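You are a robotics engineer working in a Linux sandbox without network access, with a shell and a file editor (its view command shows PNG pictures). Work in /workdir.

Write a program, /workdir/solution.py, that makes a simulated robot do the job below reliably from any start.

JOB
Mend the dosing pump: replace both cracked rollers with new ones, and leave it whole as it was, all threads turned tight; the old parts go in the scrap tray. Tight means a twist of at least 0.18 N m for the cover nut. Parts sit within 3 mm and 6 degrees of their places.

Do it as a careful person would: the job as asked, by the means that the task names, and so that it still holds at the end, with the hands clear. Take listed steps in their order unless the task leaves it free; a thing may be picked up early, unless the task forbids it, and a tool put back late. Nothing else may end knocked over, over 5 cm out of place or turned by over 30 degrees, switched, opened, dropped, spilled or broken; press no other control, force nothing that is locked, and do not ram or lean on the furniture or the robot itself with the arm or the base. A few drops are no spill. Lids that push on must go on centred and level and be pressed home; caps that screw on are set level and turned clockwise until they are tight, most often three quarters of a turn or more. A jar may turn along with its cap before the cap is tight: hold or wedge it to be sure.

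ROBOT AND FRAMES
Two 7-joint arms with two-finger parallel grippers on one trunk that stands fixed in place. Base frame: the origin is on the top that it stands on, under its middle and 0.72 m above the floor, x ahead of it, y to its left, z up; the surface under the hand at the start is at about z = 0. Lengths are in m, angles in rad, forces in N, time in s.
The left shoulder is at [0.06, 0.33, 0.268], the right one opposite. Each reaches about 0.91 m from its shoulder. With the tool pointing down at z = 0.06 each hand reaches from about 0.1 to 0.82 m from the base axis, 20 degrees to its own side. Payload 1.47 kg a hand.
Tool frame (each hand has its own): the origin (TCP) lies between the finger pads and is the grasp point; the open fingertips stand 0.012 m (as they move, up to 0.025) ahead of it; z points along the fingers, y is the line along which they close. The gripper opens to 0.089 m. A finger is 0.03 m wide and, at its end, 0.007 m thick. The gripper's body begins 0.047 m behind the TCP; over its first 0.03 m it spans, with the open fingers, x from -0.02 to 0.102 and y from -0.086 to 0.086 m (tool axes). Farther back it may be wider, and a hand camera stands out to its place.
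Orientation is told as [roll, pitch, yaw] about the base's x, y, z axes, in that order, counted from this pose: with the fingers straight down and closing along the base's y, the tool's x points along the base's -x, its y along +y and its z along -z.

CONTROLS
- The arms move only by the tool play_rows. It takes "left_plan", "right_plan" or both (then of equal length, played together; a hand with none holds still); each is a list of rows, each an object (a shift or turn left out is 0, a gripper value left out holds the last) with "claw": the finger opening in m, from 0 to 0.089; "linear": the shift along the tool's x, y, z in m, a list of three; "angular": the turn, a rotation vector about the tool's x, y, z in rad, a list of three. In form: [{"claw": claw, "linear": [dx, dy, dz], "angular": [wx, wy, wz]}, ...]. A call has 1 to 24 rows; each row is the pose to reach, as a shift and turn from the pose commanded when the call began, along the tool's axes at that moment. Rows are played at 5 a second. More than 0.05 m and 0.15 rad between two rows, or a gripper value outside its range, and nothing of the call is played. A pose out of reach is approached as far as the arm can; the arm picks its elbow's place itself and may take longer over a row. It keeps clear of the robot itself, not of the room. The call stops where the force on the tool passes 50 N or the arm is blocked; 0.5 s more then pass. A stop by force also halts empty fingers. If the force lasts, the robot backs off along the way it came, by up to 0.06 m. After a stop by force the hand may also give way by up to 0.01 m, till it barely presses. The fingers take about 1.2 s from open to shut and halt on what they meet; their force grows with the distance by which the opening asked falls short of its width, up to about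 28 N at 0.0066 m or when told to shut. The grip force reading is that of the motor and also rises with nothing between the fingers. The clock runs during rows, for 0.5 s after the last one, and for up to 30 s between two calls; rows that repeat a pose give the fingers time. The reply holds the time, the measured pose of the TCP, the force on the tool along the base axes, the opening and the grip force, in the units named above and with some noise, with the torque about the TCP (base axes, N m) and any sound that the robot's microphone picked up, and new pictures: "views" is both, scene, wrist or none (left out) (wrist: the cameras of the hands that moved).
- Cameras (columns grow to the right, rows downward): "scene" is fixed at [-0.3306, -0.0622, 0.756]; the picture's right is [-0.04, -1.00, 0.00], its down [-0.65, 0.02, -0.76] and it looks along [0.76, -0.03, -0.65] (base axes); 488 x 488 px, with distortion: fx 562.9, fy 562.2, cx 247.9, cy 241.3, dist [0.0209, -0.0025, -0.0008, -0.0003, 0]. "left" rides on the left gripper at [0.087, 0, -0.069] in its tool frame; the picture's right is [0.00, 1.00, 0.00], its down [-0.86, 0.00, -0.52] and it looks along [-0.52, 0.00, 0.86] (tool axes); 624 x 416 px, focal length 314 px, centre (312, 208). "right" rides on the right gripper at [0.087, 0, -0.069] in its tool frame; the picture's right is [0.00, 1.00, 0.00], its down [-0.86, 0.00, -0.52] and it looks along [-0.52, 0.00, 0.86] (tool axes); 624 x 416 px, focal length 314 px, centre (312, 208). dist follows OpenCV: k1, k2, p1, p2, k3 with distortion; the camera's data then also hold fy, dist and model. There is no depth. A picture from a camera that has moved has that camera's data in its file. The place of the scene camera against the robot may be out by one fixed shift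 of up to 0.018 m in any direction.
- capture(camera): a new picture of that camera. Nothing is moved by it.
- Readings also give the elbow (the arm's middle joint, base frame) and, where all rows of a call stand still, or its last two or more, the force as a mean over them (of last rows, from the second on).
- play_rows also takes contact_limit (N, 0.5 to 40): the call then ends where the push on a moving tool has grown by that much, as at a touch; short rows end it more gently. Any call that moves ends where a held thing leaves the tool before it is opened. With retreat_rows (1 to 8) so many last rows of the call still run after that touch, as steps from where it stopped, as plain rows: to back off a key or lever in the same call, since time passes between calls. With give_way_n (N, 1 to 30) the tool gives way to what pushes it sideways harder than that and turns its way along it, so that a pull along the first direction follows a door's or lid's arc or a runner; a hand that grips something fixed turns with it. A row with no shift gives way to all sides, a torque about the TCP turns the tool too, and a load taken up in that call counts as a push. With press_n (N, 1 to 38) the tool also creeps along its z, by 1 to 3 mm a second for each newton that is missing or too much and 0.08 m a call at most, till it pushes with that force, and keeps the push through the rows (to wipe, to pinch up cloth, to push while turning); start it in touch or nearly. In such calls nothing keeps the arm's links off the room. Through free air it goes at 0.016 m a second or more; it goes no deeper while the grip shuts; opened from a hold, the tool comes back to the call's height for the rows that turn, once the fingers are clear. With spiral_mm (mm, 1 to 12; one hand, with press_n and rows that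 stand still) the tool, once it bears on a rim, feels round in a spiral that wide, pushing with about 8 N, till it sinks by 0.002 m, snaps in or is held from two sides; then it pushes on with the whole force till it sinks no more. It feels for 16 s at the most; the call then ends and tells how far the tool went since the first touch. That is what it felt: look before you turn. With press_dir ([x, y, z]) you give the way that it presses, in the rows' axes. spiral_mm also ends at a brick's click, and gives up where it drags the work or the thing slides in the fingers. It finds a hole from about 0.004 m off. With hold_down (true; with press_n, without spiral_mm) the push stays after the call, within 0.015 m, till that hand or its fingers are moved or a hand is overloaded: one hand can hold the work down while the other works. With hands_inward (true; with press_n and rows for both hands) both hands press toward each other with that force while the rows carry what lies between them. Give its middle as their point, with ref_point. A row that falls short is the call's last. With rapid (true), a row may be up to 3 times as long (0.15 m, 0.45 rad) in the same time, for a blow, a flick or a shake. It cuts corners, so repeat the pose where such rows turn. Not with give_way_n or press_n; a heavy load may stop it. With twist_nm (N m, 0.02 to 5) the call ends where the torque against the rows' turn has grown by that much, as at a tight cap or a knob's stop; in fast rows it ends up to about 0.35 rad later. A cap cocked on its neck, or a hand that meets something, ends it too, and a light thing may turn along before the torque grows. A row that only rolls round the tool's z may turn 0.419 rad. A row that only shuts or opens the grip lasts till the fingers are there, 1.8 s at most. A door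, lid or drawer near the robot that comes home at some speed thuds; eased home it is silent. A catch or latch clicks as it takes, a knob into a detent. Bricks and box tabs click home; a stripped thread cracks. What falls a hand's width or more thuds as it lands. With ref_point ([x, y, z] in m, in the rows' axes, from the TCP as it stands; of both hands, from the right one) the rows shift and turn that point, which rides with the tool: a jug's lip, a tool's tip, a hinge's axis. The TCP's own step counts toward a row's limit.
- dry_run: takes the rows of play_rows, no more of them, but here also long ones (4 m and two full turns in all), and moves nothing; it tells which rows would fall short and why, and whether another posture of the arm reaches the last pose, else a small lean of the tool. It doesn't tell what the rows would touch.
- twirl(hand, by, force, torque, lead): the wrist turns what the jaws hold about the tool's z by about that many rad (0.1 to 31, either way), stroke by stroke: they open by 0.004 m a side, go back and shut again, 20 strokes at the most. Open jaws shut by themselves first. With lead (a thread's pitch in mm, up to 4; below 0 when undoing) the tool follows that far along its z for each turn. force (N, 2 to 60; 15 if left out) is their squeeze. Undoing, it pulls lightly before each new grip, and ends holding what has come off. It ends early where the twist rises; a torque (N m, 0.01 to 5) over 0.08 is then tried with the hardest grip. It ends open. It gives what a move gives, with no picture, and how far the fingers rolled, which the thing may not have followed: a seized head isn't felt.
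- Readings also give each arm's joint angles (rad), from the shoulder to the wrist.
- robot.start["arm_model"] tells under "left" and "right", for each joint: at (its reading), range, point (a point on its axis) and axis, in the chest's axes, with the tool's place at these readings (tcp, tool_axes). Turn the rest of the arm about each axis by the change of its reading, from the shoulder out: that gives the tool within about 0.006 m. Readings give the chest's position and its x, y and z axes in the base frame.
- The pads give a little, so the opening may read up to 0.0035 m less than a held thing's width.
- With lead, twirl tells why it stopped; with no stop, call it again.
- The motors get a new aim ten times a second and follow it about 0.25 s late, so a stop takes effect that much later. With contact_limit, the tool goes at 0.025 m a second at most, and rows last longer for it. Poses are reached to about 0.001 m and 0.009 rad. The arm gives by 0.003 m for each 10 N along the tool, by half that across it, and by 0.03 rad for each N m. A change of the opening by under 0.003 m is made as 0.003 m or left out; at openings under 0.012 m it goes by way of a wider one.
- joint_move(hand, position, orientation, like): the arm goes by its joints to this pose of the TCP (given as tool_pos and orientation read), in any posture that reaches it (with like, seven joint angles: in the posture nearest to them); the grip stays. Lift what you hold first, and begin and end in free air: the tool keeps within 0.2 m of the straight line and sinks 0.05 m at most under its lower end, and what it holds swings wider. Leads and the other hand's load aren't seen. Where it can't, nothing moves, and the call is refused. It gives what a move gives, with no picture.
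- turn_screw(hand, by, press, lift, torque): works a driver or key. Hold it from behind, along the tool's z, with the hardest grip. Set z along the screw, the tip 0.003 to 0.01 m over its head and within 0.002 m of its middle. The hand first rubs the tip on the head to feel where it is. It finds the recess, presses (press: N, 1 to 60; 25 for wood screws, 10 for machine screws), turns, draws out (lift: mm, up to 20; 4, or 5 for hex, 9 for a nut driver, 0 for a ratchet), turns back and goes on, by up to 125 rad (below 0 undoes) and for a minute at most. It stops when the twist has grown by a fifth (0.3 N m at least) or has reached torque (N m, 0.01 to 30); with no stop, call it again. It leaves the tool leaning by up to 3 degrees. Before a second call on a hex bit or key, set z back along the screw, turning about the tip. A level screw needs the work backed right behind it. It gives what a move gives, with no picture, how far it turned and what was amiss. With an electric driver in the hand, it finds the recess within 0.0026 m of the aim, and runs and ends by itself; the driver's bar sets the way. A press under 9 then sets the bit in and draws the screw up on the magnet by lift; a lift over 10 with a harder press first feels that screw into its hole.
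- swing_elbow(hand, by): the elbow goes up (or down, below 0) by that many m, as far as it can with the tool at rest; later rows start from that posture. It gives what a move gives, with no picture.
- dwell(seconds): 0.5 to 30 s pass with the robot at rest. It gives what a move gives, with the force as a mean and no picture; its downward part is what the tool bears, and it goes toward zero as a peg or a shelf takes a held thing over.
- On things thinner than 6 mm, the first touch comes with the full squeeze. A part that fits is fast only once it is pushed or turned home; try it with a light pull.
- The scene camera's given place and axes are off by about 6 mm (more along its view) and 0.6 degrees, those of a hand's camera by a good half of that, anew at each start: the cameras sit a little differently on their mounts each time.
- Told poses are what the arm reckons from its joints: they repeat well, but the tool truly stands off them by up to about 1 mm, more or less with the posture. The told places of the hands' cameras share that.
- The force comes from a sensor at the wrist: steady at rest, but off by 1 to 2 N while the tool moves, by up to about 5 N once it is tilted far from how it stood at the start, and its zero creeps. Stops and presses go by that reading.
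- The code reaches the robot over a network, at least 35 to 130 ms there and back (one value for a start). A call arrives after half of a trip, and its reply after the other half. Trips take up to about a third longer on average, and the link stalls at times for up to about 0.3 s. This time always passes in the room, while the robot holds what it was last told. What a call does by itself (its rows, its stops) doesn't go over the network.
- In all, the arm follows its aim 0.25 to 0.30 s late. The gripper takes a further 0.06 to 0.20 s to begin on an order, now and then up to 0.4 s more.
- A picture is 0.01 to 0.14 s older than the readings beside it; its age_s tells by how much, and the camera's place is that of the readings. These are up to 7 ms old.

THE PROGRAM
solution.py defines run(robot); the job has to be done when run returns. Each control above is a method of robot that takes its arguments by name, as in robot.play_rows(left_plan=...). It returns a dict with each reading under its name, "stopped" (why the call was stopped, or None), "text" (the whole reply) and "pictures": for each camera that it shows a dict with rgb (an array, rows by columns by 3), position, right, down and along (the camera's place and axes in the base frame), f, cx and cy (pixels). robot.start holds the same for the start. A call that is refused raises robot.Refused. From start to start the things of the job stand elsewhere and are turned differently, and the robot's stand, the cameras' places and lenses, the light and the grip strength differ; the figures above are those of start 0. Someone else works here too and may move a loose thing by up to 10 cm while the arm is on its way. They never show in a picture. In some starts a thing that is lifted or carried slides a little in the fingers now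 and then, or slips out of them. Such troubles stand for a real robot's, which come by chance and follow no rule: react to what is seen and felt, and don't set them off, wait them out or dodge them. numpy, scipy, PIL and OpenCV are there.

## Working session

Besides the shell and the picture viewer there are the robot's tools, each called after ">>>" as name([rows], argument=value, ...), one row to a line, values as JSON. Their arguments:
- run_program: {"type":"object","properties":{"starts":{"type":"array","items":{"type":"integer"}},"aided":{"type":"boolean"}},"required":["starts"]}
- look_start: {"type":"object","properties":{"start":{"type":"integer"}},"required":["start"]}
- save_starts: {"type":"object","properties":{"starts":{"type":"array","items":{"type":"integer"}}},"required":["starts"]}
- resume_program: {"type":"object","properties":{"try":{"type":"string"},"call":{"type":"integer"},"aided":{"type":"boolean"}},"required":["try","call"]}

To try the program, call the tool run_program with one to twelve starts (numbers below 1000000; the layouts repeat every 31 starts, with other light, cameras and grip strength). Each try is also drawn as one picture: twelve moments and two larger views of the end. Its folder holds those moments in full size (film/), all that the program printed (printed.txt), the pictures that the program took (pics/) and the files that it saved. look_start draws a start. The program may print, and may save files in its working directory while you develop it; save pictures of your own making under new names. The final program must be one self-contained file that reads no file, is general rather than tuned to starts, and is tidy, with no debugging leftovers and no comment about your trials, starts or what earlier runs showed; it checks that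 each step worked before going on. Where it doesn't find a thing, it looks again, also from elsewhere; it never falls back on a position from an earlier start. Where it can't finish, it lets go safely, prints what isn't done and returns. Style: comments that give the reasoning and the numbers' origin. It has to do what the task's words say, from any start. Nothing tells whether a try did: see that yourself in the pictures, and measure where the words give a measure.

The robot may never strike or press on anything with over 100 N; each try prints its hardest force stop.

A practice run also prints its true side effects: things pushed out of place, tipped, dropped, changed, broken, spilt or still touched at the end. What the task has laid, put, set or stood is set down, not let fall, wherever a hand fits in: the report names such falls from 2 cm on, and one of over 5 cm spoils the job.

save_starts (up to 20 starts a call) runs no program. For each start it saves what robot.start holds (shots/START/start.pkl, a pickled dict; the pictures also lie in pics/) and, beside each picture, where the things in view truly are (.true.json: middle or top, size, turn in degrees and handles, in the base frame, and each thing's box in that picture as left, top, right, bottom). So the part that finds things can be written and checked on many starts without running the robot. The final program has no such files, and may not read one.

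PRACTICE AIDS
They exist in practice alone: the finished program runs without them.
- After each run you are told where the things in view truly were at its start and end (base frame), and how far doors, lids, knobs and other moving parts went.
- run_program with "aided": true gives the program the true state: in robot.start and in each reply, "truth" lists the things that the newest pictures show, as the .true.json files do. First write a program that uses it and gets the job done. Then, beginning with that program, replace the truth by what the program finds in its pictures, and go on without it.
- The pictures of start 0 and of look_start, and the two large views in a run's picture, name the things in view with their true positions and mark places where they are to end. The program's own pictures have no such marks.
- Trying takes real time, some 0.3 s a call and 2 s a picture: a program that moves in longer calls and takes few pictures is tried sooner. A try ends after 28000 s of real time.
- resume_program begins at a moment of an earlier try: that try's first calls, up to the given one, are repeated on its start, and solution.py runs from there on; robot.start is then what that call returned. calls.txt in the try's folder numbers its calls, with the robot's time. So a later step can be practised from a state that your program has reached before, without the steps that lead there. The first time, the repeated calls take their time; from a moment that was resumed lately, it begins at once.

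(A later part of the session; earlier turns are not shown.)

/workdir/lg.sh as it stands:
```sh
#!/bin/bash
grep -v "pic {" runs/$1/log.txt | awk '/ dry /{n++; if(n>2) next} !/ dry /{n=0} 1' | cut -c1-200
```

```bash
cd /workdir; sed -n 66,86p dev/flow.py; echo ......; sed -n 330,720p dev/flow.py
```

```text
    def solids(self):
        kind = self.kind
        if self.where in ("hand", "lost"):
            return []
        if self.where == "astray":
            points = self.lie.points(kind.skin, kind)
            centre, size, angle = cv2.minAreaRect((points[:, :2] * 1000).astype(np.float32))
            return [Solid(at(np.array(centre) / 1000, points[:, 2].max()), np.radians(angle), np.array(size) / 2000)]
        if kind is TRAY:  # four walls, 3 mm thick
            axes, (a, b) = turned(self.yaw), kind.half
            return [Solid(self.top + axes @ [x, y, 0], self.yaw, half) for s in (-1, 1)
                    for x, y, half in ((s * (a - 0.002), 0, (0.002, b)), (0, s * (b - 0.002), (a, 0.002)))]
        solids = [Solid(self.top, self.yaw, kind.half, kind.radius if kind.round else 0)]
        return solids + ([Solid(self.top - [0, 0, kind.height], self.yaw, kind.base)] if kind.base else [])


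# The leans (pitch, roll) at which neither camera nor palm touches the bench before the fingers do.
LEANS = [(pitch / 20, roll / 20) for pitch in range(-13, 21) for roll in range(-10, 11)]
UP_AT_LEAN = np.array([Pose(None, 0.0, *lean).axes[2] for lean in LEANS])

......
        self.check_load()
        return stopped

    def check_load(self):
        """The jaws are told to shut, so they close in when the part is gone."""
        part = self.held
        if part and self.arm.width < part.width - 0.005:
            self.held, part.where, part.missed = None, "lost", False
            part.top, part.yaw = at(self.arm.aim, part.kind.tall), self.arm.pose.yaw + part.turn
            raise Failure("the %s slipped out of the fingers" % part.name)

    def lower(self, pose, force, slack=0.004):
        """Goes to the pose until something is touched; returns how far short of it the hand is."""
        for limit in (force, force + 2):  # the reading swings by 2 N in motion, so an early stop is tried once more
            stopped = self.go([pose], step=0.005, contact_limit=limit)
            short = (pose.place - self.arm.pose.place) @ pose.axes[:, 2]
            if not stopped or short < slack:
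                break
        return short

    def back_off(self, distance, **options):
        return self.go([self.arm.aimed.backed(distance)], **options)

    def lower_round(self, part, pose, force=4):
        """Takes the open fingers down on both sides of a part."""
        if self.lower(pose, force) > 0.004:
            self.back_off(HOVER, step=0.015)
            if part.where != "pump":
                part.lose()
            raise Failure("something is in the way of the fingers at the " + part.name)

    def close_on(self, part, width=None):
        width = width or part.kind.width
        closed = self.arm.grip(0)
        if abs(closed - width) > 0.0035:  # the pads give by that much
            self.arm.grip(max(closed, width) + 0.012)
            self.back_off(HOVER, step=0.015)
            part.lose()
            raise Failure("the fingers closed to %.1f mm, which is not the %s" % (closed * 1000, part.name))
        part.note_grip(self.arm.pose, width)
        self.held = part

    def let_go(self, where):
        part, pose = self.held, self.arm.pose
        self.held, part.where, part.missed = None, where, False
        part.top, part.yaw = pose.place + pose.axes @ part.offset, pose.yaw + part.turn
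        self.arm.grip(part.width + 0.013)
        with suppress(NoWay):  # a leaning hand may have the trunk behind it; the next way begins upward
            self.back_off(HOVER, step=0.015)

    def park(self, arm):
        """Takes a hand far from the line of the mat, but neither it nor its elbow toward the wall."""
        pump = self.pump
        lane = np.array([pump.point(u, 0, 0)[:2] for u in np.arange(-0.4, 0.11, 0.05)])

        def cost(place):
            elbow = place - 0.42 * unit(arm.bearing(place))  # at this height it stands that far back from the hand
            too_near = (0.13 - pump.from_wall(place), min(0.1, pump.from_wall(arm.shoulder)) - pump.from_wall(elbow))
            return 9 * np.maximum(too_near, 0).sum() - np.linalg.norm(lane - place, axis=1).min()

        places = sorted((arm.shoulder + reach * unit(angle)
                         for reach, angle in product((0.26, 0.32, 0.38), np.radians(range(-45, 46, 10)))), key=cost)
        # The right shoulder bulges toward the work unless it is flipped; that swing needs room behind.
        flip = arm.side == "right" and pump.local(arm.shoulder)[1] < 0.1
        for place in places[:4]:
            with suppress(Failure, self.robot.Refused):
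                arm.mend_posture()
                arm.follow([arm.within_reach(Pose(at(arm.aim, 0.43), arm.aimed.yaw)),
                            arm.with_wrist(at(place, 0.43), np.clip(arm.wrist, -2.2, 2.2))], step=0.045)
                if flip:
                    arm.repose(at(place, 0.43), flipped=True)
                if not flip or arm.flipped:
                    break
        if np.linalg.norm(lane - arm.aim[:2], axis=1).min() < 0.2:  # the two hands would meet over the mat
            raise Failure("the %s arm cannot be put out of the way" % arm.side)

    def change_hands(self):
        with suppress(NoWay):
            self.go_to_hub()
        self.park(self.arm)
        self.arm, self.other, self.way_back = self.other, self.arm, []
        self.arm.mend_posture()


# ---------------------------------------------------------------- getting to know the bench

class Surveyor(Hand):
    """Finds the things of the job, and finds them again."""

    def __init__(self, robot):
        super().__init__(robot)
        self.tray = None
        self.views = []
        self.main_arm = self.arm

    def look_down_on(self, place, height=0.36):
        """A picture from nearly straight over a place, or from as near to that as trunk and reach let the hand come."""
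        arm, pump = self.arm, self.pump
        if pump and pump.from_wall(place) < 0.2:  # the leaning wrist needs that much
            place = pump.point(pump.local(place)[0], Pump.WALL - 0.2, 0)
        away = np.array([max(place[0], 0.23), place[1]]) - arm.shoulder
        place = at(arm.shoulder + away * max(0.28 / np.linalg.norm(away), 1), height)
        poses = [arm.within_reach(Pose(place, yaw, 0.45)) for yaw in (0, 0.5, -0.5, 1.0, np.pi)]
        self.approach([pose for pose in poses if abs(arm.wrist_for(pose)) < 3.0], 0, None if self.held else 0.04)
        return self.look()

    def look_closely(self, part, place):
        """Up to three close pictures of a place, from sides at least 0.5 rad apart and with nothing in front of it."""
        # The place comes to lie a little over the picture's middle, clear of the fingers.
        camera, sight = np.array([0.087, 0, -0.069]), np.array([-0.42, 0, 0.907])
        views, sides = [], []
        for _ in range(3):
            choices = []
            for yaw, pitch, extra in product(np.radians(range(0, 360, 20)), (0, 0.45, 0.9), (0, 0.07)):
                pose, distance = Pose(place, yaw, pitch), 0.17 + part.kind.radius + extra
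                side = -pose.axes @ sight
                if all(side @ other < np.cos(0.5) for other in sides):
                    hidden = self.clearance(place + np.arange(0.02, 0.2, 0.01)[:, None] * side, part).min() < 0.005
                    pose = pose.moved_to(place - pose.axes @ camera + distance * side)
                    choices.append((pose, 0.1 * extra + 0.02 * hidden + 0.001 * abs(self.arm.wrist_for(pose) - self.arm.wrist)))
            try:
                sides.append(-self.approach(self.ranked(choices, 0.04, least=0.012), 0, 0.04).axes @ sight)
            except NoWay:
                break
            views.append(self.look())
        return views

    def looks(self, places, height=0.36):
        """Pictures from over those of the places that the hand can get to, one by one."""
        for place in places:
            try:
                yield self.look_down_on(place, height)
            except NoWay:
                continue

    def find_pump(self, lookouts):
        self.go([Pose(at(self.arm.aim, max(self.arm.aim[2], 0.38)), self.arm.aimed.yaw)])
        self.views = []
        for view in self.looks(lookouts, 0.38):
            self.views.append(view)
            pump = spot_pump(view)
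            facing = pump.facing(self.views) if pump else 0
            if abs(facing) > 0.3:
                self.pump = Pump(pump.place, pump.yaw + np.pi * (facing < 0))
                return
        raise Failure("the pump is not to be seen")

    def measure_pump(self):
        """Looks at the pump closely from opposite sides, which gives its place and the camera's true mount."""
        views, aside = [], at(unit(self.other.bearing(self.pump.place)), 0)
        for turns in ((1, 0.5, 1.5), (-1, -0.5, -1.5), (0, 2), (2, 0)):
            poses = [Pose(self.pump.point(0, 0, 0.19) + shift * aside, self.pump.yaw + turn * np.pi / 2)
                     for shift in (0, 0.04) for turn in turns]
            try:
                self.approach([pose for pose in poses if abs(self.arm.wrist_for(pose)) < WRIST_END], 0, 0.045)
            except NoWay:
                continue
            views.append(self.look())
            if len(views) >= 2:
                pump, mount, share = fit_pump(views, self.pump, np.zeros(6), 1.0, (20, 10, 5, 3, 3))
                if share > 0.55:
                    self.pump, self.arm.mount = Pump(pump.place, pump.yaw + np.pi * (pump.facing(views) < 0)), mount
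                    return
        raise Failure("the pump's place could not be measured")

    def list_parts(self):
        """The closed pump's parts, at the heights of this model."""
        pump = self.pump

        def part(name, kind, u, v, top, rise, turn=0.0):
            self.parts.append(Part(name, kind, pump.point(u, v, top), pump.yaw + turn, "pump", pump.point(u, v, top), rise))
            return self.parts[-1]

        self.nuts = [part("nut", NUT, side * Pump.STUD, 0, 0.127, 0.020) for side in (-1, 1)]
        self.cover = part("cover", COVER, 0, 0, 0.125, 0.082, np.pi / 2)
        self.cap = part("rotor cap", CAP, 0, Pump.ROTOR, 0.101, 0.020)
        self.bar = part("rotor bar", BAR, 0, Pump.ROTOR, 0.087, 0.027)
        self.old_rollers = [part("cracked roller", OLD_ROLLER, side * Pump.PIN, Pump.ROTOR, 0.077, 0.041) for side in (-1, 1)]

    def loose(self, views, kind, skip=None):
        """Sightings on the bench, best first, that are neither a known thing, nor print, nor twice the same."""
        taken = [solid for solid in self.solids(skip) if solid.top[2] > 0.04] + self.trunk
        taken += [solid for part in self.parts if part is not skip and part.kind is kind for solid in part.solids()]
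        found = []
        for seen in sorted((seen for view in views for seen in sightings(view, kind, skip and skip.floor)),
                           key=lambda seen: -seen.share):
            if (all(solid.beside(seen.top) > 0.002 for solid in taken)
                    and all(np.linalg.norm(seen.top - other.top) > max(0.015, kind.radius) for other in found)
                    and (self.map is None or self.map.look_up(self.map.in_clutter, seen.top) < 0.025)):
                found.append(seen)
        return found

    def survey(self):
        """Finds the tray and the new rollers, and maps the free bench."""
        for view in self.views:
            view.set_mount(self.arm.mount)
        lookouts = [(0.02, -0.02), (-0.3, -0.02), (-0.12, -0.12), (0.05, 0.15), (-0.45, 0.05), (0.08, -0.17), (-0.15, 0.1),
                    (-0.35, -0.15)]
        pump_parts = self.parts
        for count, view in enumerate(self.looks([self.pump.point(u, v, 0) for u, v in lookouts])):
            self.views.append(view)
            if count == 0:
                continue
            self.map, self.parts = None, pump_parts
            trays = self.loose(self.views, TRAY)[:1]
            known = self.solids() + self.trunk + [Solid(seen.top, seen.yaw, TRAY.half) for seen in trays]
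            self.map = BenchMap(self.views, known, self.pump)
            rollers = self.loose(self.views, NEW_ROLLER)[:2]
            if trays and len(rollers) == 2:
                self.tray = Part("scrap tray", TRAY, trays[0].top, trays[0].yaw, "bench")
                self.new_rollers = [Part("new roller", NEW_ROLLER, seen.top, self.pump.yaw, "bench", old.seat, old.rise)
                                    for seen, old in zip(rollers, self.old_rollers)]
                self.parts = pump_parts + [self.tray] + self.new_rollers
                spots = self.free_spots(self.cover)
                if spots:  # the largest part has the first choice
                    self.cover.spot = Solid(at(spots[0][0], COVER.tall), spots[0][1], COVER.base)
                    return
        raise Failure("there is no room on the bench for the cover" if self.tray else
                      "the scrap tray and two new rollers were not all found")

    def free_spots(self, part):
        """(place, heading, cost) on the bare bench with room for a part and the fingers; roomy and near to the pump first."""
        kind, bench = part.kind, self.map
        kept = [other.spot for other in self.parts if other is not part and other.spot and other.where == "pump"]
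        things = self.solids(part) + kept + [Solid(self.tray.top, self.tray.yaw, TRAY.half)]
        gaps = np.min([solid.beside(bench.cells) for solid in things] + [-bench.in_unknown], axis=0)
        trunk = np.min([solid.beside(bench.cells) for solid in self.trunk], axis=0)
        # An arm folds to 0.2 m and, lifting, stretches to 0.69 m; the bench ends 0.37 m before the pump.
        strain = np.max([np.abs(np.linalg.norm(bench.cells[..., :2] - arm.shoulder, axis=2) - 0.445)
                         for arm in (self.arm, self.main_arm)], axis=0)
        handy = (strain < 0.215) & (trunk > 0.09) & (np.abs(self.pump.local(bench.cells)[..., 1]) < 0.26)
        cramped = np.maximum(0.13 - trunk, 0) + np.maximum(0.15 - bench.cells[..., 0], 0) + np.maximum(strain - 0.16, 0)
        way = np.linalg.norm(bench.cells[..., :2] - self.pump.place, axis=2) + 3 * cramped
        yaws, costs = np.radians([0] if kind.round else range(0, 180, 15)), []
        for yaw in yaws:
            foot = Solid(np.zeros(3), yaw, kind.base or kind.half, kind.radius if kind.round else 0)
            gap, room, even_room, from_trunk = (bench.least_under(image, foot)
                                                for image in (gaps, bench.room, bench.even_room, trunk))
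            # On the mat's edge a small part would lean; the cover does so by 1.4 degrees only.
            cost = way + (0.2 if kind is COVER else 0.8) * (even_room < 0.012) + 10 * np.maximum(0.045 - gap, 0)
            costs.append(np.where(handy & (gap > 0.012) & (room > 0) & (from_trunk > 0.02), cost, np.inf))
        costs, spots = np.dstack(costs), []
        for _ in range(20):
            cell = np.unravel_index(np.argmin(costs), costs.shape)[:2]
            spots += [(bench.cells[cell], yaws[k], costs[cell][k]) for k in np.argsort(costs[cell]) if costs[cell][k] < np.inf]
            costs[np.linalg.norm(bench.cells - bench.cells[cell], axis=2) < 0.035] = np.inf
        return spots

    def recognise(self, part, view):
        """Takes the part's place from the picture, if that shows it standing within the 10 cm that it may be moved, or so."""
        near = [seen for seen in self.loose([view], part.kind, part) if np.linalg.norm(seen.top - part.top) < 0.13]
        if not near:  # its patch may run into a neighbour's, or a lean spoil some of its outline
            near = [seen for seen in [settle(view, part.kind, part.top, part.yaw)] if seen.share > 0.6]
        if near:
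            seen = min(near, key=lambda seen: np.linalg.norm(seen.top - part.top))
            if np.linalg.norm(seen.top - part.top) > 0.008:
                part.floor = None
            part.stand(seen.top, seen.yaw)
        return bool(near)

    def clearance(self, points, part):
        """How far points are from the bench and from the known things other than this part."""
        return np.min([solid.distance(points) for solid in self.solids(part) + self.trunk] + [points[..., 2] - MAT / 2], axis=0)

    def resting(self, part, ray, axes):
        """How a part that is turned this way comes to rest when it is let down along a ray (points, downward)."""
        kind, lie = part.kind, Lie(np.zeros(3), axes)
        sunk = -lie.points(kind.skin, kind)[:, 2].min()
        return Lie(ray[np.argmax(np.append(self.clearance(ray - [0, 0, sunk], part)[:-1], 0) <= 0)], axes)

    def doubt(self, part, place):
        """What speaks against a find, in merit.

        Few things get farther than 15 cm, none lies within another (but for a pin), and the fingers may have been there.
        """
        within = any(solid.distance(place) < 0.002 for solid in self.solids(part) + self.trunk if solid.half.min() > 0.0065)
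        return (2 * max(np.linalg.norm(place[:2] - part.top[:2]) - 0.15, 0) + 0.3 * within
                + 0.3 * sum(np.linalg.norm(place - other) < 0.02 for other in part.in_vain))

    def suspects(self, part, view):
        """Where a picture from above shows something like the part, as (merit, place, ray to it), the likeliest first."""
        kind, examination, found = part.kind, Examination([view], part.kind), []
        twins = [other.place for other in self.parts if other is not part and other.kind is kind and other.solids()]
        standing = [view.project(seen.top) for seen in self.loose([view], kind, part)]
        for pixel in standing + list(peaks(patches(view, kind, view.place[2] - 0.04), 0.2)[:60]):
            ray = view.on_plane(pixel, np.arange(0.17, 0.004, -0.001)[:, None])  # nothing rests higher than a perched cover
            place = self.resting(part, ray, np.eye(3)).middle
            if (place[2] < ray[0, 2] and np.linalg.norm(place - view.place) < 0.6
                    and (self.pump.owns(place) or np.linalg.norm(place[:2] - part.top[:2]) < 0.06)
                    and self.map.look_up(self.map.in_clutter, place) < 0.03
                    and all(np.linalg.norm(place[:2] - top[:2]) > 1.2 * kind.radius for top in twins)):
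                starts = [self.resting(part, ray, axes) for axes in attitudes(kind)]
                found.append((examination.best(starts, 4 if kind.round else 8).merit - self.doubt(part, place), place, ray))
        return sorted(found, key=lambda suspect: -suspect[0])

    def examine(self, part, views, ray):
        """How the part lies, by close pictures, if it is somewhere on this ray."""
        kind, examination, free = part.kind, Examination(views, part.kind), self.clearance(ray, part)
        likely = sum(view.at_points(patches(view, kind, 0.17 + kind.radius), ray) for view in views)
        middle = ray[np.argmax(likely - 20 * np.maximum(free - kind.tall, 0) - 9 * (free < 0))]  # not in the air, not in a thing
        starts = [self.resting(part, ray, axes) for axes in attitudes(kind)]
        starts += [examination.nestled(Lie(middle, axes)) for axes in attitudes(kind)]
        if np.linalg.norm(ray - part.seat, axis=1).min() < 0.03:
            starts.append(Lie(part.seat - [0, 0, kind.height / 2], turned(part.seat_yaw)))
        lies = [examination.top_up(examination.best(starts, 8 if kind.round else 12))]
        if kind is NEW_ROLLER:  # its shaded side has the grey of the bench, so one that stands there is better known by its ring
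            lies += [Lie(seen.top - [0, 0, kind.height / 2], np.eye(3), 0.45 + seen.share)
                     for seen in self.loose(views, kind, part) if np.linalg.norm(ray - seen.top, axis=1).min() < 0.02]
        return max(lies, key=lambda lie: lie.merit)

    def lookouts(self, place):
        """Pictures from over a place, first with the camera over it and then the hand, and from all along the bench."""
        yield from self.looks([place + [0.09, 0, 0], place], 0.3)
        along = ((-0.15, 0), (0.08, 0), (-0.35, 0), (-0.15, -0.17), (-0.15, 0.15), (0.08, 0.18), (0.08, -0.17), (-0.6, 0.05))
        yield from self.looks([self.pump.point(u, v, 0) for u, v in along])

    def search(self, part):
        """Finds a part wherever and however it lies.

        A part in clear sight has a merit of 1.35 or more, one half hidden about 1.1, and look-alikes mostly less than 1.
        So a doubtful find counts only when a few more pictures have shown nothing better.
        """
        part.where, part.floor, tried, far_views, best = "lost", None, [], [], Lie(None, None)
        for count, view in enumerate(self.lookouts(part.top)):
            far_views.append(view)
            fresh = ((place, ray) for merit, place, ray in self.suspects(part, view)
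                     if merit > max(best.merit - 0.3, 0.7) and all(np.linalg.norm(place - other) > 0.02 for other in tried))
            for place, ray in islice(fresh, 3):
                views = self.look_closely(part, place)
                tried += [place] * bool(views)
                if len(views) < 2:
                    views += [far for far in far_views if far.in_sight(place)][-3:] or [view]
                lie = self.examine(part, views, ray)
                merit = lie.merit - self.doubt(part, lie.middle) - 0.6 * (len(views) < 2)  # one picture flatters
                best = max(best, lie._replace(merit=merit), key=lambda lie: lie.merit)
                if best.merit > 1.3:
                    break
            if best.merit > max(1.3 - 0.1 * count, 1.0):
                break
        if best.merit < 0.85:
            raise Failure("the %s is not to be seen" % part.name)
        self.note_lie(part, best)

    @staticmethod
    def note_lie(part, lie):
        """Tells from its lie whether a part is in its seat, stands on the bench or is astray."""
        kind, lowest = part.kind, lie.points(part.kind.skin, part.kind)[:, 2].min()
        # Its height is what the pictures tell least well, but it cannot hover over the bench or be sunk in it.
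        if lowest < 0.008:
            lie = lie._replace(middle=lie.middle + [0, 0, np.clip(lowest, 0, MAT + 0.002) - lowest])
        if kind.round:  # the grips count from a level x axis
            lie = lie._replace(axes=Rot.from_euler("xz", [lie.tilt, heading(lie.axes[:, 2:]) + np.pi / 2]).as_matrix())
        elif lie.axes[:2, 0] @ unit(part.yaw) < 0:
            lie = lie._replace(axes=lie.axes * [-1, -1, 1])
        part.lie, part.where, top = lie, "astray", lie.points(np.zeros(3), kind)
        off = top - part.seat - [0, 0, np.clip(top[2] - part.seat[2], 0, THREAD) * (kind is NUT)]
        askew = 0 if kind.round else abs(np.sin(heading(lie.axes) - part.seat_yaw))
        if lie.tilt < 0.15 and np.linalg.norm(off) < 0.0035 and askew < 0.15:
            part.top, part.yaw, part.where = top - off, part.seat_yaw, "pump"
        elif lie.tilt < 0.12 and lowest < MAT + 0.002 and not part.missed:
            part.stand(at(top, kind.tall + MAT / 2), heading(lie.axes))

    def find_tray(self):
        """Looks for the tray anew; what is in it has gone along."""
        tray = self.tray
        top, yaw = tray.top, tray.yaw
        if not any(self.recognise(tray, view) for view in self.lookouts(top)):
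            raise Failure("the scrap tray is not to be seen")
        for part in self.parts:
            if part.where == "tray":
                part.top = tray.top + turned(tray.yaw - yaw) @ (part.top - top)

    def shows(self, part, top, yaw):
        """Whether a new picture shows the part within 4 mm of that place."""
        seen = settle(self.look(), part.kind, top, yaw)
        return seen.share > 0.4 and np.linalg.norm(seen.top - top) < 0.004


# ---------------------------------------------------------------- the job

class Mechanic(Surveyor):
    """The steps of the job."""

    # -------- taking and laying down

    def seat_poses(self, part, lift=0.0):
        """Grips at a part's seat. The fingers close across the rotor, where the pump has room for them."""
        if part.kind is NUT:
            poses = [self.arm.with_wrist(part.seat, wrist) for wrist in (0, 0.8, -0.8, 1.6, -1.6, 2.3, -2.3)]
        elif part is self.held and not part.kind.round:
            poses = [Pose(part.seat, part.seat_yaw - part.turn + turn) for turn in ((0, np.pi) if part.kind is BAR else (0,))]
```

```bash
cd /workdir; sed -n 720,1144p dev/flow.py
```

```text
            poses = [Pose(part.seat, part.seat_yaw - part.turn + turn) for turn in ((0, np.pi) if part.kind is BAR else (0,))]
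        else:
            poses = sorted((Pose(part.seat, part.seat_yaw + turn) for turn in (0, np.pi)),
                           key=lambda pose: abs(self.arm.wrist_for(pose)))
        offset = part.offset if part is self.held else [0, 0, part.kind.hold]
        return [pose.moved_to(part.seat + [0, 0, lift] - pose.axes @ offset) for pose in poses]

    def take_out(self, part):
        """Takes a part that is not screwed on straight up out of the pump."""
        pose = self.approach(self.seat_poses(part), HOVER, part.kind.width + 0.013)
        self.lower_round(part, pose)
        self.close_on(part)
        if self.back_off(part.rise, step=0.005, contact_limit=25):  # the cap pops at under 10 N
            self.go([pose], step=0.005, contact_limit=5)
            self.let_go("pump")
            raise Failure("the %s does not come off" % part.name)

    def hover_over(self, part):
        """Goes to HOVER short of the best grip on a part that stands on the bench, and returns that grip's pose.

        A round part in a corner is gripped with a lean and little play; any other as it was in the pump.
        """
        kind = part.kind
        if kind.round:
            leans = [(0.0, 0.0)] + [(pitch, shift) for pitch in (-0.35, -0.55, 0.5, 0.9) for shift in (0.0, -0.007, 0.007)]
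            choices = [(grip_pose(kind, part.top, yaw, pitch, shift), 0.3 * abs(shift))
                       for yaw in np.radians(range(0, 360, 10)) for pitch, shift in leans]
        else:
            choices = [(grip_pose(kind, part.top, part.yaw + turn), -0.01 * np.cos(turn + part.turn)) for turn in (0, np.pi)]
        return self.open_over(part, choices, kind.width)

    def open_over(self, part, choices, width):
        """Goes to HOVER short of the best of these grips with 9 mm of play for each finger, or else with 4 mm."""
        try:
            return self.approach(self.ranked(choices, width + 0.018, part), HOVER, width + 0.018)
        except NoWay:
            return self.approach(self.ranked(choices, width + 0.008, part), HOVER, width + 0.008)

    def pick_up(self, part):
        """Takes a part from the bench. It may be moved at any time, so it is looked at from above and between the fingers."""
        for _ in range(6):
            pose = self.hover_over(part)
            top, yaw, view = part.top, part.yaw, self.look()
            if not self.recognise(part, view):
                break
            pose = pose._replace(place=pose.place + part.top - top, yaw=pose.yaw + part.yaw - yaw)
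            room = self.room([pose], self.outside(self.arm.width), part)[0][0]
            if np.linalg.norm(part.top - top) < 0.008 and abs(part.yaw - yaw) < 0.2 and room > 0:
                self.go([pose.backed(0.03)], step=0.01)
                self.lower_round(part, pose)
                if self.shows(part, part.top, part.yaw):
                    self.close_on(part)
                    # With its foot on the mat's edge a small part leans by up to 20 degrees, and stays so in the fingers.
                    if part.floor is None and part.kind is not COVER and 0.12 < mat_share(view, part.kind, part.top) < 0.6:
                        part.true_grip = False
                    self.back_off(0.02, step=0.007)
                    return
                self.back_off(HOVER, step=0.015)
        part.lose()

    def lift_out(self, part, pose, width):
        """Grips a part from HOVER short of this pose, and lifts it clear of any pin or stud that it may have caught on.

        It goes straight up or, in a corner, at the slant that leaves the most room.
        """
        self.lower_round(part, pose, 8)  # they may brush past what the part lies against
        self.close_on(part, width)
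        slants = [np.zeros(2)] + [slope * unit(np.radians(angle)) for slope in (0.25, 0.5, 0.8) for angle in range(0, 360, 20)]
        ways = [[pose.moved_to(pose.place + rise * at(slant, 1)) for rise in np.linspace(0.008, max(part.rise, HOVER), 5)]
                for slant in slants]
        room = [np.minimum(np.min(self.room(way, self.outside(width))[::2], axis=0), 0.008) for way in ways]
        order = np.argsort(0.004 * np.linalg.norm(slants, axis=1) - np.min(room, axis=1) - np.mean(room, axis=1))
        way = next((ways[k] for k in order[:12] if self.arm.trial(ways[k])[0]), [pose.backed(HOVER)])
        with suppress(NoWay):  # it is in the hand, however far that has got
            if self.go(way[-1:], step=0.005, contact_limit=15):
                self.lower(pose, 5)
                self.let_go("lost")
                raise Failure("the %s is stuck" % part.name)

    def gather(self, part):
        """Takes a part that lies anyhow."""
        for width, choices in any_grips(part.kind, part.lie):
            with suppress(NoWay):
                return self.lift_out(part, self.open_over(part, choices, width), width)
        raise NoWay("no grip on the %s has room" % part.name)

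    def make_room(self, part):
        """Lays the nearest loose part elsewhere, if it stands within the room that a finger needs."""
        outline = np.vstack([solid.corners() for solid in part.solids()])
        gaps = {other: min(solid.beside(outline).min() for solid in other.solids())
                for other in self.parts if other is not part and other is not self.tray and other.where == "bench"}
        if min(gaps.values(), default=1) > 0.03:
            raise NoWay("nothing loose is in the way of the " + part.name)
        other = min(gaps, key=gaps.get)
        self.pick_up(other)
        self.empty_hand()

    def prise_out(self, part):
        """Takes a part from a tight corner; if neither hand has found room, with fingers that squeeze past what is beside it."""
        kind = part.kind
        play, least = (0.008, 0.001) if part.defeats < 2 else (0.005, -0.0025)
        if part.where == "bench":
            if not all(self.recognise(part, view) for view in self.looks([part.top + [0.09, 0, 0]], 0.3)):
                return part.lose()
            part.lie, part.where = Lie(part.top - [0, 0, kind.height / 2], turned(part.yaw)), "astray"
        foot = min(self.feet, key=lambda foot: foot.beside(part.place))
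        away = at(unit(heading((part.place - foot.top)[:, None])), 0)
        for width, choices in any_grips(kind, part.lie):
            poses = self.tight_grips(part, [pose for pose, _ in choices], width, width + play, least)[:6]
            # The robot's own outline of a foot is up to 3 mm wider than ours; the nearest pose that it allows is the best.
            for shift in np.linspace(0, 0.003, 5):
                with suppress(NoWay):
                    pose = self.approach([pose.moved_to(pose.place + shift * away) for pose in poses], HOVER, width + play)
                    return self.lift_out(part, pose, width)
        raise NoWay("no grip on the %s has room" % part.name)

    def seize(self, part):
        """Takes a part that is neither in its seat nor lost, by the gentlest means that gets at it."""
        for means in (self.pick_up if part.where == "bench" else self.gather, self.make_room, self.prise_out):
            with suppress(NoWay):
                return means(part)
        part.defeats += 1
        raise NoWay("the fingers cannot get at the " + part.name)

    def fetch(self, part):
        """Has the other hand bring a part that the working hand cannot get at."""
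        self.change_hands()
        try:
            for _ in range(4):
                if part.where in ("bench", "astray", "lost"):
                    self.next_step(part)(part)
        finally:
            self.empty_hand()
            self.change_hands()

    def next_step(self, part):
        """The step from wherever the part is toward having it in the fingers or, from there, upright on the bench."""
        return {"pump": self.unscrew if part.kind is NUT else self.take_out, "bench": self.seize, "astray": self.seize,
                "lost": self.search, "hand": self.lay_aside}[part.where]

    def advance(self, part):
        step = self.next_step(part)
        try:
            step(part)
        except NoWay:
            if step != self.seize:
                raise
            self.fetch(part)

    def set_down(self, pose, where):
        """Lowers the held part from over the pose until it stands, and lets go."""
        part = self.held
        # The pose is for the bench itself. On the mat the part stands 3 mm sooner, and it may have slid by 12 mm either way.
        self.lower(pose.moved_to(pose.place - [0, 0, 0.016]), 3, 0.021)
        short = self.arm.pose.place[2] - pose.place[2]
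        if not -0.015 < short < 0.018:
            self.felt.append(Solid(at(pose.place, max(short, 0.01)), 0, (0.015, 0.015)))
            self.back_off(0.03)
            raise Failure("the %s does not come to stand where it should" % part.name)
        self.let_go(where)

    def standing_pose(self, place, yaw):
        """The pose that has the held part as upright as it can be, with it or a finger touching down at that place."""
        part = self.held
        pose = Pose(place, yaw, *part.lean)
        middle = pose.axes @ (part.offset - part.held_axes[:, 2] * part.kind.tall / 2)
        return pose.moved_to(place - at(middle, (self.outside(self.arm.width) @ pose.axes[2]).min()))

    def set_down_at(self, places, opening, back):
        """Goes to `back` short of the best of these (place, yaw, cost) for the held part, and returns that pose."""
        poses = [(self.standing_pose(place, yaw), cost) for place, yaw, cost in places]
        choices = [(pose, cost + 0.001 * abs(self.arm.wrist_for(pose) - self.arm.wrist)) for pose, cost in poses]
        return self.approach(self.ranked(choices, opening, self.held), back)

    def lay_aside(self, part):
        places = [(spot, yaw, 0.05 * cost) for spot, along, cost in self.free_spots(part)
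                  for yaw in (np.radians(range(0, 360, 20)) if part.kind.round else along - part.turn + np.array([0, np.pi]))]
        if not places:
            raise Failure("there is no room on the bench for the " + part.name)
        self.set_down(self.set_down_at(places, self.arm.width + 0.016, 0.025), "bench")
        felt = part.top[2] - part.kind.tall  # the floor's height, if the part has sat in the fingers as was thought
        sure = part.true_grip and -0.002 < felt < MAT + 0.002
        part.floor = MAT * (felt > MAT / 2) if sure else self.map.look_up(self.map.floor, part.top)
        part.top[2] = part.kind.tall + part.floor
        if part.overturned:  # stood up, it may have toppled again or be upside down
            part.where = "lost"

    def empty_hand(self):
        """Lays down what the hand still holds: on a free spot or, failing that, on whatever is right under it."""
        try:
            if self.held:
                self.lay_aside(self.held)
        except (Failure, self.robot.Refused):
            if self.held:
                self.lower(self.arm.aimed.at_height(0.02), 3)
                self.let_go("lost")

    def scrap(self, part):
        """Sets an old roller down in the tray, whose floor is 4 mm thick."""
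        tray, tolerance = self.tray, 0.006
        for _ in range(4):
            places = [(tray.top + turned(tray.yaw) @ [x, y, 0.004 - TRAY.tall], yaw, 0.01 * np.hypot(x, y))
                      for x in np.linspace(-0.045, 0.045, 5) for y in np.linspace(-0.03, 0.03, 3)
                      for yaw in np.radians(range(0, 360, 30))]
            pose = self.set_down_at(places, self.arm.width + 0.013, 0.11)
            top, seen = tray.top, settle(self.look(), TRAY, tray.top, tray.yaw, (8, 4, 3))
            if seen.share > 0.45 and np.linalg.norm(seen.top - top) < tolerance:
                self.go([pose.backed(0.035)])
                self.set_down(pose, "tray")
                return self.check_scrapped(part)
            self.find_tray()
            # From close by, the label on its wall can pass for its outline; the picture from above is the surer one.
            tolerance = 0.02 if np.linalg.norm(tray.top - top) < 0.004 else 0.006
        raise Failure("the scrap tray is never where it was last seen")

    def in_tray(self, part):
        tray = self.tray
        return Solid(tray.top, tray.yaw, TRAY.half).beside(part.place) < 0 and part.place[2] < tray.top[2] + 0.005

    def check_scrapped(self, part):
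        """Makes sure, if need be from other sides, that the roller has stayed in the tray."""
        if not self.shows(part, part.top, part.yaw):
            self.search(part)
            if not self.in_tray(part):
                raise Failure("the %s is not in the scrap tray" % part.name)
            part.top, part.where = at(part.place, 0.031), "tray"

    # -------- putting in

    def check_grip(self, part):
        """A part that has slid in the fingers would miss its pin; in a true grip it is seen within 1.5 mm."""
        pose = self.arm.pose
        top = pose.place + pose.axes @ part.offset
        seen = settle(self.look(), part.kind, top, pose.yaw + part.turn, (12, 6, 3))
        if seen.share > 0.6 and np.linalg.norm(seen.top - top) > 0.0035:
            raise Failure("the %s has slid in the fingers" % part.name)

    def put_in(self, part):
        """Lowers the held part onto its pins, shaft or studs, down to its seat; a nut to where its thread begins."""
        lift = THREAD * (part.kind is NUT)
        pose = self.approach(self.seat_poses(part, lift), part.rise)
        self.check_grip(part)
        self.arm.heard = ""
        short = self.lower(pose.backed(-0.002), 4, 0.005) - 0.002
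        for _ in range(2):
            if short > 0.0025:  # it stands on a tip; the chamfers lead in from 1.5 mm, a spiral from 4 mm
                self.arm.press(6, 5, spiral_mm=4)
                self.check_load()
                short = self.arm.pose.place[2] - pose.place[2]
        # On a tip a part stands 6 mm high or more; in its seat it may seem 3 mm high if the mat was misjudged.
        if short > 0.0045 or (part.kind is CAP and not self.snap()):
            self.go([pose.backed(part.rise)], step=0.005)
            raise Failure("the %s does not go home" % part.name)
        self.let_go("pump")
        self.check_seat(part, lift)

    def snap(self):
        """Presses ever harder until the snap is heard."""
        for force in (12, 18, 24):
            self.arm.press(force, 8)
            self.check_load()
            if "snap" in self.arm.heard:
                return True
        return False

    def check_seat(self, part, lift=0.0):
        """Makes sure, if need be from other sides, that the part has stayed where it was let go."""
        part.top, part.yaw = part.seat + [0, 0, lift], part.seat_yaw
        if not self.shows(part, part.top, part.yaw):
            self.search(part)
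            if part.where != "pump":
                raise Failure("the %s is not in its seat" % part.name)

    # -------- the nuts

    def reach_for(self, nut):
        """Takes the open fingers to a nut on its stud. Returns the wrist's angles at the clockwise and the other end."""
        self.lower_round(nut, self.approach(self.seat_poses(nut, nut.top[2] - nut.seat[2]), HOVER, NUT.width + 0.012))
        ends = [self.arm.wrist - self.arm.free_roll(way) for way in (1, -1)]
        if ends[1] - ends[0] < 1.0:
            raise Failure("the hand has no room to turn at the nut")
        return ends

    def regrip(self, nut, wrist):
        """Opens by 4 mm a side, rolls back to that wrist angle and shuts again."""
        if self.held:
            self.held, nut.where = None, "pump"
            self.arm.grip(NUT.width + 0.008)
        self.arm.roll(self.arm.wrist - wrist)
        self.close_on(nut)

    def screw(self, nut, angle, **options):
        nut.top[2] -= self.arm.roll(angle, LEAD, **options) * LEAD / (2 * np.pi)

    def unscrew(self, nut):
        clockwise, anticlockwise = self.reach_for(nut)
        for _ in range(80):
            self.regrip(nut, clockwise)
            self.screw(nut, self.arm.wrist - anticlockwise)
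            risen = nut.top[2] - nut.seat[2]
            if risen > THREAD + 0.0002:
                here = self.arm.aimed
                if not self.back_off(0.004, step=0.001, contact_limit=5):
                    self.back_off(nut.rise, step=0.005)
                    return
                self.go([here])
            if risen > 2 * THREAD:
                break
        self.let_go("pump")
        nut.top = nut.seat + [0, 0, THREAD / 2]
        raise Failure("the nut does not come off")

    def wind_up(self, nut, end, zero, twists):
        """Turns on in steps, noting the twist after each, until the nut is tight, the stroke ends or nothing bears.

        Tight is the 0.18 N m asked for and three times a reading's noise, thrice over. The pads let the nut
        slip at 0.3 to 0.45 N m, so with a weak grip ten steps of slipping over 0.23 N m have to do.
        """
        idle = 0
        for _ in range(int((self.arm.wrist - end) / 0.15)):
            self.screw(nut, 0.15)
            twists.append(self.arm.read("ft_torque")[2] - zero)
            over = lambda least: sum(twist > least for twist in twists)
            if over(0.28) >= 3 or (over(0.23) >= 3 and over(0.15) >= 10):
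                return True
            idle = 0 if twists[-1] > 0.1 else idle + 1
            if idle > 7:
                break
        return False

    def tighten(self, nut):
        clockwise, anticlockwise = self.reach_for(nut)
        zero, twists = np.mean([self.robot.dwell(seconds=0.5)[self.arm.side + "_ft_torque"][2] for _ in range(3)]), []
        for _ in range(80):
            self.regrip(nut, anticlockwise)
            bears = max(twists[-3:], default=0) > 0.1
            if not bears:
                self.screw(nut, self.arm.wrist - clockwise, twist_nm=0.1)
            if (bears or self.arm.reply["stopped"]) and self.wind_up(nut, clockwise, zero, twists):
                self.let_go("pump")
                return self.check_seat(nut)
            if nut.top[2] < nut.seat[2] - 0.002:
                break
        self.let_go("pump")
        nut.top = nut.seat + [0, 0, THREAD / 2]
        raise Failure("the nut turns without getting tight")

    # -------- whole steps

    def remove(self, part):
        for _ in range(14):
            self.advance(part)
            if part.where == "bench":
                return
        raise Failure("the %s cannot be laid away" % part.name)

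    def discard(self, part):
        for _ in range(14):
            if part.where == "hand":
                return self.scrap(part)
            try:
                self.advance(part)
            except NoWay:  # one that has fallen into a corner of the tray may as well stay there
                if not self.in_tray(part):
                    raise
                part.top, part.where = at(part.place, 0.031), "tray"
                return None
        raise Failure("the %s cannot be gripped" % part.name)

    def fit(self, part):
        for _ in range(14):
            if part.where == "hand" and part.true_grip:
                part.true_grip = False  # if this fails, the next try begins with a new grip
                self.put_in(part)
                return self.tighten(part) if part.kind is NUT else None
            self.advance(part)
        raise Failure("the %s cannot be gripped from above" % part.name)

    def attempt(self, step, *arguments):
        """Does a step, and again from the state that it was left in if it fails."""
        for left in range(4, -1, -1):
            try:
                return step(*arguments)
            except (Failure, self.robot.Refused, ValueError, cv2.error) as why:  # the last two: a fit with nothing to fit to
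                if not left:
                    raise
                print("Trying again:", why)

    def prepare(self):
        """The left hand, which starts over the work, does the job unless a nut lies beyond its reach."""
        side = self.arm.aim[1]
        self.attempt(self.find_pump, [(0.25, side), (0.25, side - 0.15), (0.4, side - 0.1), (0.3, side + 0.2), (0.5, side + 0.1)])
        if max(np.linalg.norm(top[:2] - self.arm.shoulder) for _, top, _ in self.pump.marks()) > 0.69:
            self.change_hands()
            self.main_arm = self.arm
            self.attempt(self.find_pump, [self.pump.point(u, v, 0) for u, v in ((-0.03, -0.02), (0.05, 0), (-0.1, 0.05))])
        else:
            self.attempt(self.park, self.other)
        self.attempt(self.measure_pump)
        self.list_parts()
        self.survey()
        return ([(self.remove, part) for part in self.nuts + [self.cover, self.cap, self.bar]]
                + [(self.discard, part) for part in self.old_rollers]
                + [(self.fit, part) for part in self.new_rollers + [self.bar, self.cap, self.cover] + self.nuts])

    def leave(self):
        self.empty_hand()
        self.withdraw()


def run(robot):
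    mechanic, steps = Mechanic(robot), None
    try:
        steps = mechanic.prepare()
        while steps:
            mechanic.attempt(*steps[0])
            del steps[0]
        print("The pump is mended.")
    except Exception as why:  # whatever it was, the hand must not be left holding a part
        print("Stopped:", why)
        print("Not done:", ", ".join("%s %s" % (step.__name__, part.name) for step, part in steps) if steps else "the whole job")
    try:
        mechanic.leave()
    except (Failure, robot.Refused) as why:
        print("The hand could not be taken clear:", why)
```

```bash
cd /workdir; cat dev/debug.py; ls runs/053_start365 | head; ./lg.sh 053_start365 | awk -F' ' '{print}' | grep -n "" | sed -n 1,5p; grep -n "^18[0-9] \|^19[0-9] " runs/053_start365/calls.txt | cut -c1-250
```

```text
# ---- practice only: logging and hard limits on a try ----
import time as _time, traceback as _tb, json as _json
GUARD_N,GUARD_S=globals().get('GUARD_N',900),globals().get('GUARD_S',1800)
class _Abort(BaseException): pass
_S={'t':0,'n':0,'truth':{},'dry':0,'pic':0,'m':None}
def _log(*a): print('[%d %.0fs]'%(_S['n'],_S['t']),*a)
def _r(x,k=1000,d=1): return np.round(np.asarray(x,float)*k,d).tolist()
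import os as _os, random as _random
_START=int((re.findall(r'start(\d+)',_os.getcwd()) or [0])[0]); _RND=_random.Random(_START)
DROP=globals().get('DROP',lambda part,n,rnd:False)   # whether the n-th carry of this part is dropped
def _maybe_drop(kw):
    m=_S['m']; part=getattr(m,'held',None)
    if not part or 'press_n' in kw: return False
    key=[x for x in kw if 'plan' in x][0]; rows=kw[key]; c=_S.get('carry')
    if c is None or c['grip'] is not part.held_axes: c=_S['carry']={'grip':part.held_axes,'z':m.arm.aim[2],'left':None}
    for j,row in enumerate(rows):
        z=(m.arm.aim+m.arm.aim_axes@np.array(row.get('linear',[0,0,0.])))[2]
        if c['left'] is None and z>c['z']+0.03:
            part.carries=getattr(part,'carries',0)+1
            c['left']=_RND.randint(0,14) if DROP(part,part.carries,_RND) else 1e9
        if c['left'] is not None:
            c['left']-=1
            if c['left']<0:
                c['left']=1e9; rows=[dict(r) for r in (rows+rows[-1:]*4)[:min(j+5,24)]]
                for r in rows[j:]: r['claw']=min(m.arm.width+0.012,0.089)
                kw[key]=rows; _log('  TESTDROP',part.name,'z',_r(z)); return True
    return False
class _Guard:
    def __init__(s,robot,calls,secs):
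        s._r=robot; s._calls=calls; s._end=_time.time()+secs; s.start=robot.start; s.Refused=robot.Refused
    def __getattr__(s,k):
        f=getattr(s._r,k)
        def g(*a,**kw):
            _S['n']+=1
            if _S['n']>s._calls or _time.time()>s._end: raise _Abort()
            dropped=k=='play_rows' and _maybe_drop(kw)
            try:
                r=f(*a,**kw)
                if dropped:
                    _S['n']+=1; key=[x for x in kw if 'plan' in x][0]; r=f(**{key:[{'claw':0.0}]}); r['stopped']='test drop'
            except s.Refused as e: _log('REFUSED',k,e); raise
            _S['t']=r.get('t',_S['t'])
            if 'truth' in r and k=='capture': _S['truth']=r['truth']
            if k=='dry_run':
                _S['dry']+=1
                if 'short' in r['text']: _log('  dry',len(list(kw.values())[0]),r['text'][26:190])
            elif k=='capture':
                m=_S['m']; _log('  pic',_json.dumps({'p':_r(m.arm.pose.place,1,4),'o':_r(m.arm.read('orientation'),1,3),'w':m.arm.width}))
            else:
                if k in('swing_elbow','joint_move'): _log('  ',k,r[kw['hand']+'_joint angles'])
                for l in r['text'].split('\n'):
                    if 'leant' in l: print('LEANT',_S['n'],l)
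                for sd in ('left','right'):
                    if sd+'_elbow' in r and r[sd+'_elbow'][2]<_S.get('elbow',(9,))[0]: _S['elbow']=(r[sd+'_elbow'][2],sd,_S['n'])
                sd=_S['m'].arm.side; t=r['text']; heard=[l for l in t.split('\n') if 'heard' in l or 'reach' in l]
                if r['stopped'] or heard: _log('  ',k,{a:b for a,b in kw.items() if 'plan' not in a},str(r['stopped'])[:75 if 'as much as' in str(r['stopped']) else 200],heard,'p',_r(r[sd+'_tool_pos']),'F',r[sd+'_contact_force'],'w',r[sd+'_grip_width'])
            return r
        return g
_NAME={'nut':'cover nut','cover':'pump cover','rotor cap':'rotor cap','rotor bar':'rotor bar','cracked roller':'cracked roller','new roller':'roller','scrap tray':'scrap tray'}
def _true(part,top=None):
    top=part.top if top is None else top
    T=[t for t in _S['truth'] if t['name']==_NAME[part.name]]
    if not T: return 'no truth'
    t=min(T,key=lambda t:np.linalg.norm(np.array(t['centre'][:2])-top[:2]))
    return 'err %s tilt %s dyaw %.0f'%(_r(top-at(t['centre'],t['foot_top_z'][1])),t['tilt'],np.degrees(wrap(2*(part.yaw-np.radians(t['yaw'])+(np.pi/2 if part.kind in(COVER,TRAY) else 0)))/2))
def _wrap(cls,name,post=None,pre=True):
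    f=getattr(cls,name,None)
    if f is None: return
    def g(self,*a,**kw):
        if pre: _log(name,*[x.name for x in a if isinstance(x,Part)])
        try: r=f(self,*a,**kw)
        except Failure as e:
            if pre: _log(' FAIL',name,e)
            raise
        if post:
            try: o=post(self,r,*a)
            except Exception as e: o='logerr %r'%e
            if not isinstance(o,str) or o: _log(' ',name,'->',str(o).replace('np.float64',''))
        return r
    setattr(cls,name,g)
def _pumperr(m,r,*a):
    T=[t for t in _S['truth'] if t['name']=='pump cover']
    return _r(m.pump.place),round(m.pump.yaw,3),'err',[(_r(m.pump.place-t['centre'][:2]),round(wrap(m.pump.yaw-np.radians(t['yaw'])),3)) for t in T],'mount',_r(m.arm.mount,1,4),'gains',_r(m.arm.gains,1,3),m.arm.side
_wrap(Mechanic,'find_pump',_pumperr); _wrap(Mechanic,'measure_pump',_pumperr)
_wrap(Mechanic,'park',lambda m,r,a:(a.side,_r(a.pose.place),a.read('joint angles').tolist()))
_wrap(Mechanic,'survey',lambda m,r:[(_r(p.top,1000,0),_true(p)) for p in [m.tray]+m.new_rollers])
_wrap(Mechanic,'recognise',lambda m,r,p,v:(r,_r(p.top),_true(p)),False)
_wrap(Mechanic,'approach',lambda m,r,*a:(_r(r[0],1000,0),round(np.degrees(wrap(r[1]))),round(r[2],2),round(r[3],2),'room',_r(np.ravel(m.room([r],hand_points(m.arm.width),_S.get('skip'))),1000,0),'q',m.arm.read('joint angles').round(1).tolist()),False)
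_settle=settle
def settle(view,kind,top,yaw,reaches=(7,4,3)):
    import sys
    r=_settle(view,kind,top,yaw,reaches); fn=sys._getframe(1).f_code.co_name
    if fn!='sightings':
        p=sys._getframe(1).f_locals.get('part'); p=_S['m'].tray if kind is TRAY else p
        _log('  seen',fn,_r(r.top-top),round(r.share,2),_true(p,top) if p else '')
    return r
_wrap(Mechanic,'close_on',lambda m,r,p,*a:(_r(p.offset),_true(p),m.arm.width) if p.kind is not NUT or p.top[2]<.05 else '',False)
_wrap(Mechanic,'free_spots',lambda m,r,p:[(_r(a[:2],1000,0),round(np.degrees(b))) for a,b,c in r[:3]],False)
#,lambda m,r:m.read('joint angles').round(1).tolist() if 'elbow' in m.reply['text'][:60] else '',False)
_wrap(Mechanic,'lower',lambda m,r,*a:(_r(r),'F',m.arm.read('contact_force').tolist()),False)
_wrap(Mechanic,'reach_for',lambda m,r,*a:_r(r,1,2),False)
_wrap(Mechanic,'wind_up',lambda m,r,*a:(r,round(a[2],2),_r(a[3],1,2),_r(m.arm.pose.place),_r(a[0].top[2])),False)
_wrap(Arm,'roll',lambda m,r,*a:(round(r,2),'z',_r(m.pose.place[2]),'F',m.read('contact_force').tolist(),'T',m.read('ft_torque')[2],'w',m.width) if m.width<0.03 and abs(r)>.16 else '',False)
for _n in ('search','take_out','pick_up','lay_aside','scrap','put_in','fetch','unscrew','tighten','leave','gather','make_room','prise_out'): _wrap(Mechanic,_n)
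_wrap(Mechanic,'examine',lambda m,r,p,v,ray:(len(v),_r(r.middle,1000,0),'tilt',round(np.degrees(r.tilt)),'merit',round(r.merit,2),_true(p,r.middle)),False)
_wrap(Mechanic,'suspects',lambda m,r,p,v:[(_r(l,1000,0),round(q,2)) for q,l,_ in r[:4]],False)
_wrap(Mechanic,'search',lambda m,r,p:(p.where,_r(p.place)),False)
_wrap(Mechanic,'tight_grips',lambda m,r,p,ps,w,o,l:(w,o,len(r),_r(m.margins(p,r[:5],w,o)) if r else ''),False)
_rk=Mechanic.ranked
def _rk2(self,c,o,skip=None,**k):
    _S['skip']=skip; t=_time.process_time(); r=_rk(self,c,o,skip,**k); _log('  ranked',len(r),'of',len(c),'%.1f s'%(_time.process_time()-t)); return r
Mechanic.ranked=_rk2
def _att(self,step,*a):
    def s(*a):
        try: return step(*a)
        except (Failure,self.robot.Refused): raise
        except Exception: print('CRASH',_tb.format_exc()); raise
    return _att0(self,s,*a)
_att0=Mechanic.attempt; Mechanic.attempt=_att
_init=Mechanic.__init__
def _i(self,robot): _init(self,robot); _S['m']=self
Mechanic.__init__=_i
_run=run
def run(robot):
    import signal,sys,io
    def _al(*a): raise _Abort()
    try:
        signal.signal(signal.SIGALRM,_al); signal.alarm(GUARD_S+120)
    except Exception as e: print('no alarm',e)
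    t=_time.time(); out=sys.stdout; buf=open('log.txt','w',buffering=1); sys.stdout=buf
    try: _run(_Guard(robot,GUARD_N,GUARD_S))
    except _Abort: print('GUARD ABORT')
    except Exception: print('CRASH',_tb.format_exc())
    sys.stdout=out; buf.close()
    L=open('log.txt').read().split('\n')
    key=[l[:170] for l in L if not l.startswith('[') and l]
    print('\n'.join(key[-10:])); print('calls %d dry %d robot %.0f s wall %.0f s'%(_S['n'],_S['dry'],_S['t'],_time.time()-t),'elbow',_S.get('elbow'))
calls.txt
film
film.png
log.txt
pics
printed.txt
solution.py
1:[0 0s] find_pump
2:[4 4s]   approach -> ([250.0, -27.0, 380.0], 0, 0.45, 0.0, 'room', [40.0, 40.0, 40.0], 'q', [0.7, -0.0, 0.2, 1.6, 0.4, 1.8, -2.2])
3:[5 4s]   find_pump -> ([264.3, -151.3], -1.572, 'err', [([2.3, -1.3], (-0.001))], 'mount', [0.0, 0.0, 0.0, 0.0, 0.0, 0.0], 'gains', [1.005, 0.992, 1.002], 'left')
4:[5 4s] park
5:[7 13s]    joint_move [2.115, 0.279, -2.948, 1.738, 0.051, 1.676, -0.052]
180:180 349.9 s play_rows
181:181 350.0 s capture
182:182 352.4 s play_rows
183:183 353.6 s play_rows
184:184 355.0 s play_rows
185:185 355.1 s capture
186:186 359.1 s play_rows
187:187 360.4 s swing_elbow
188:188 360.5 s dry_run
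189:189 364.6 s play_rows
190:190 367.4 s dry_run
191:191 369.0 s play_rows
192:192 369.1 s capture
193:193 370.5 s play_rows
194:194 371.5 s play_rows
195:195 372.5 s play_rows
196:196 373.9 s play_rows
197:197 374.0 s dry_run
198:198 379.4 s play_rows
199:199 381.0 s play_rows
```

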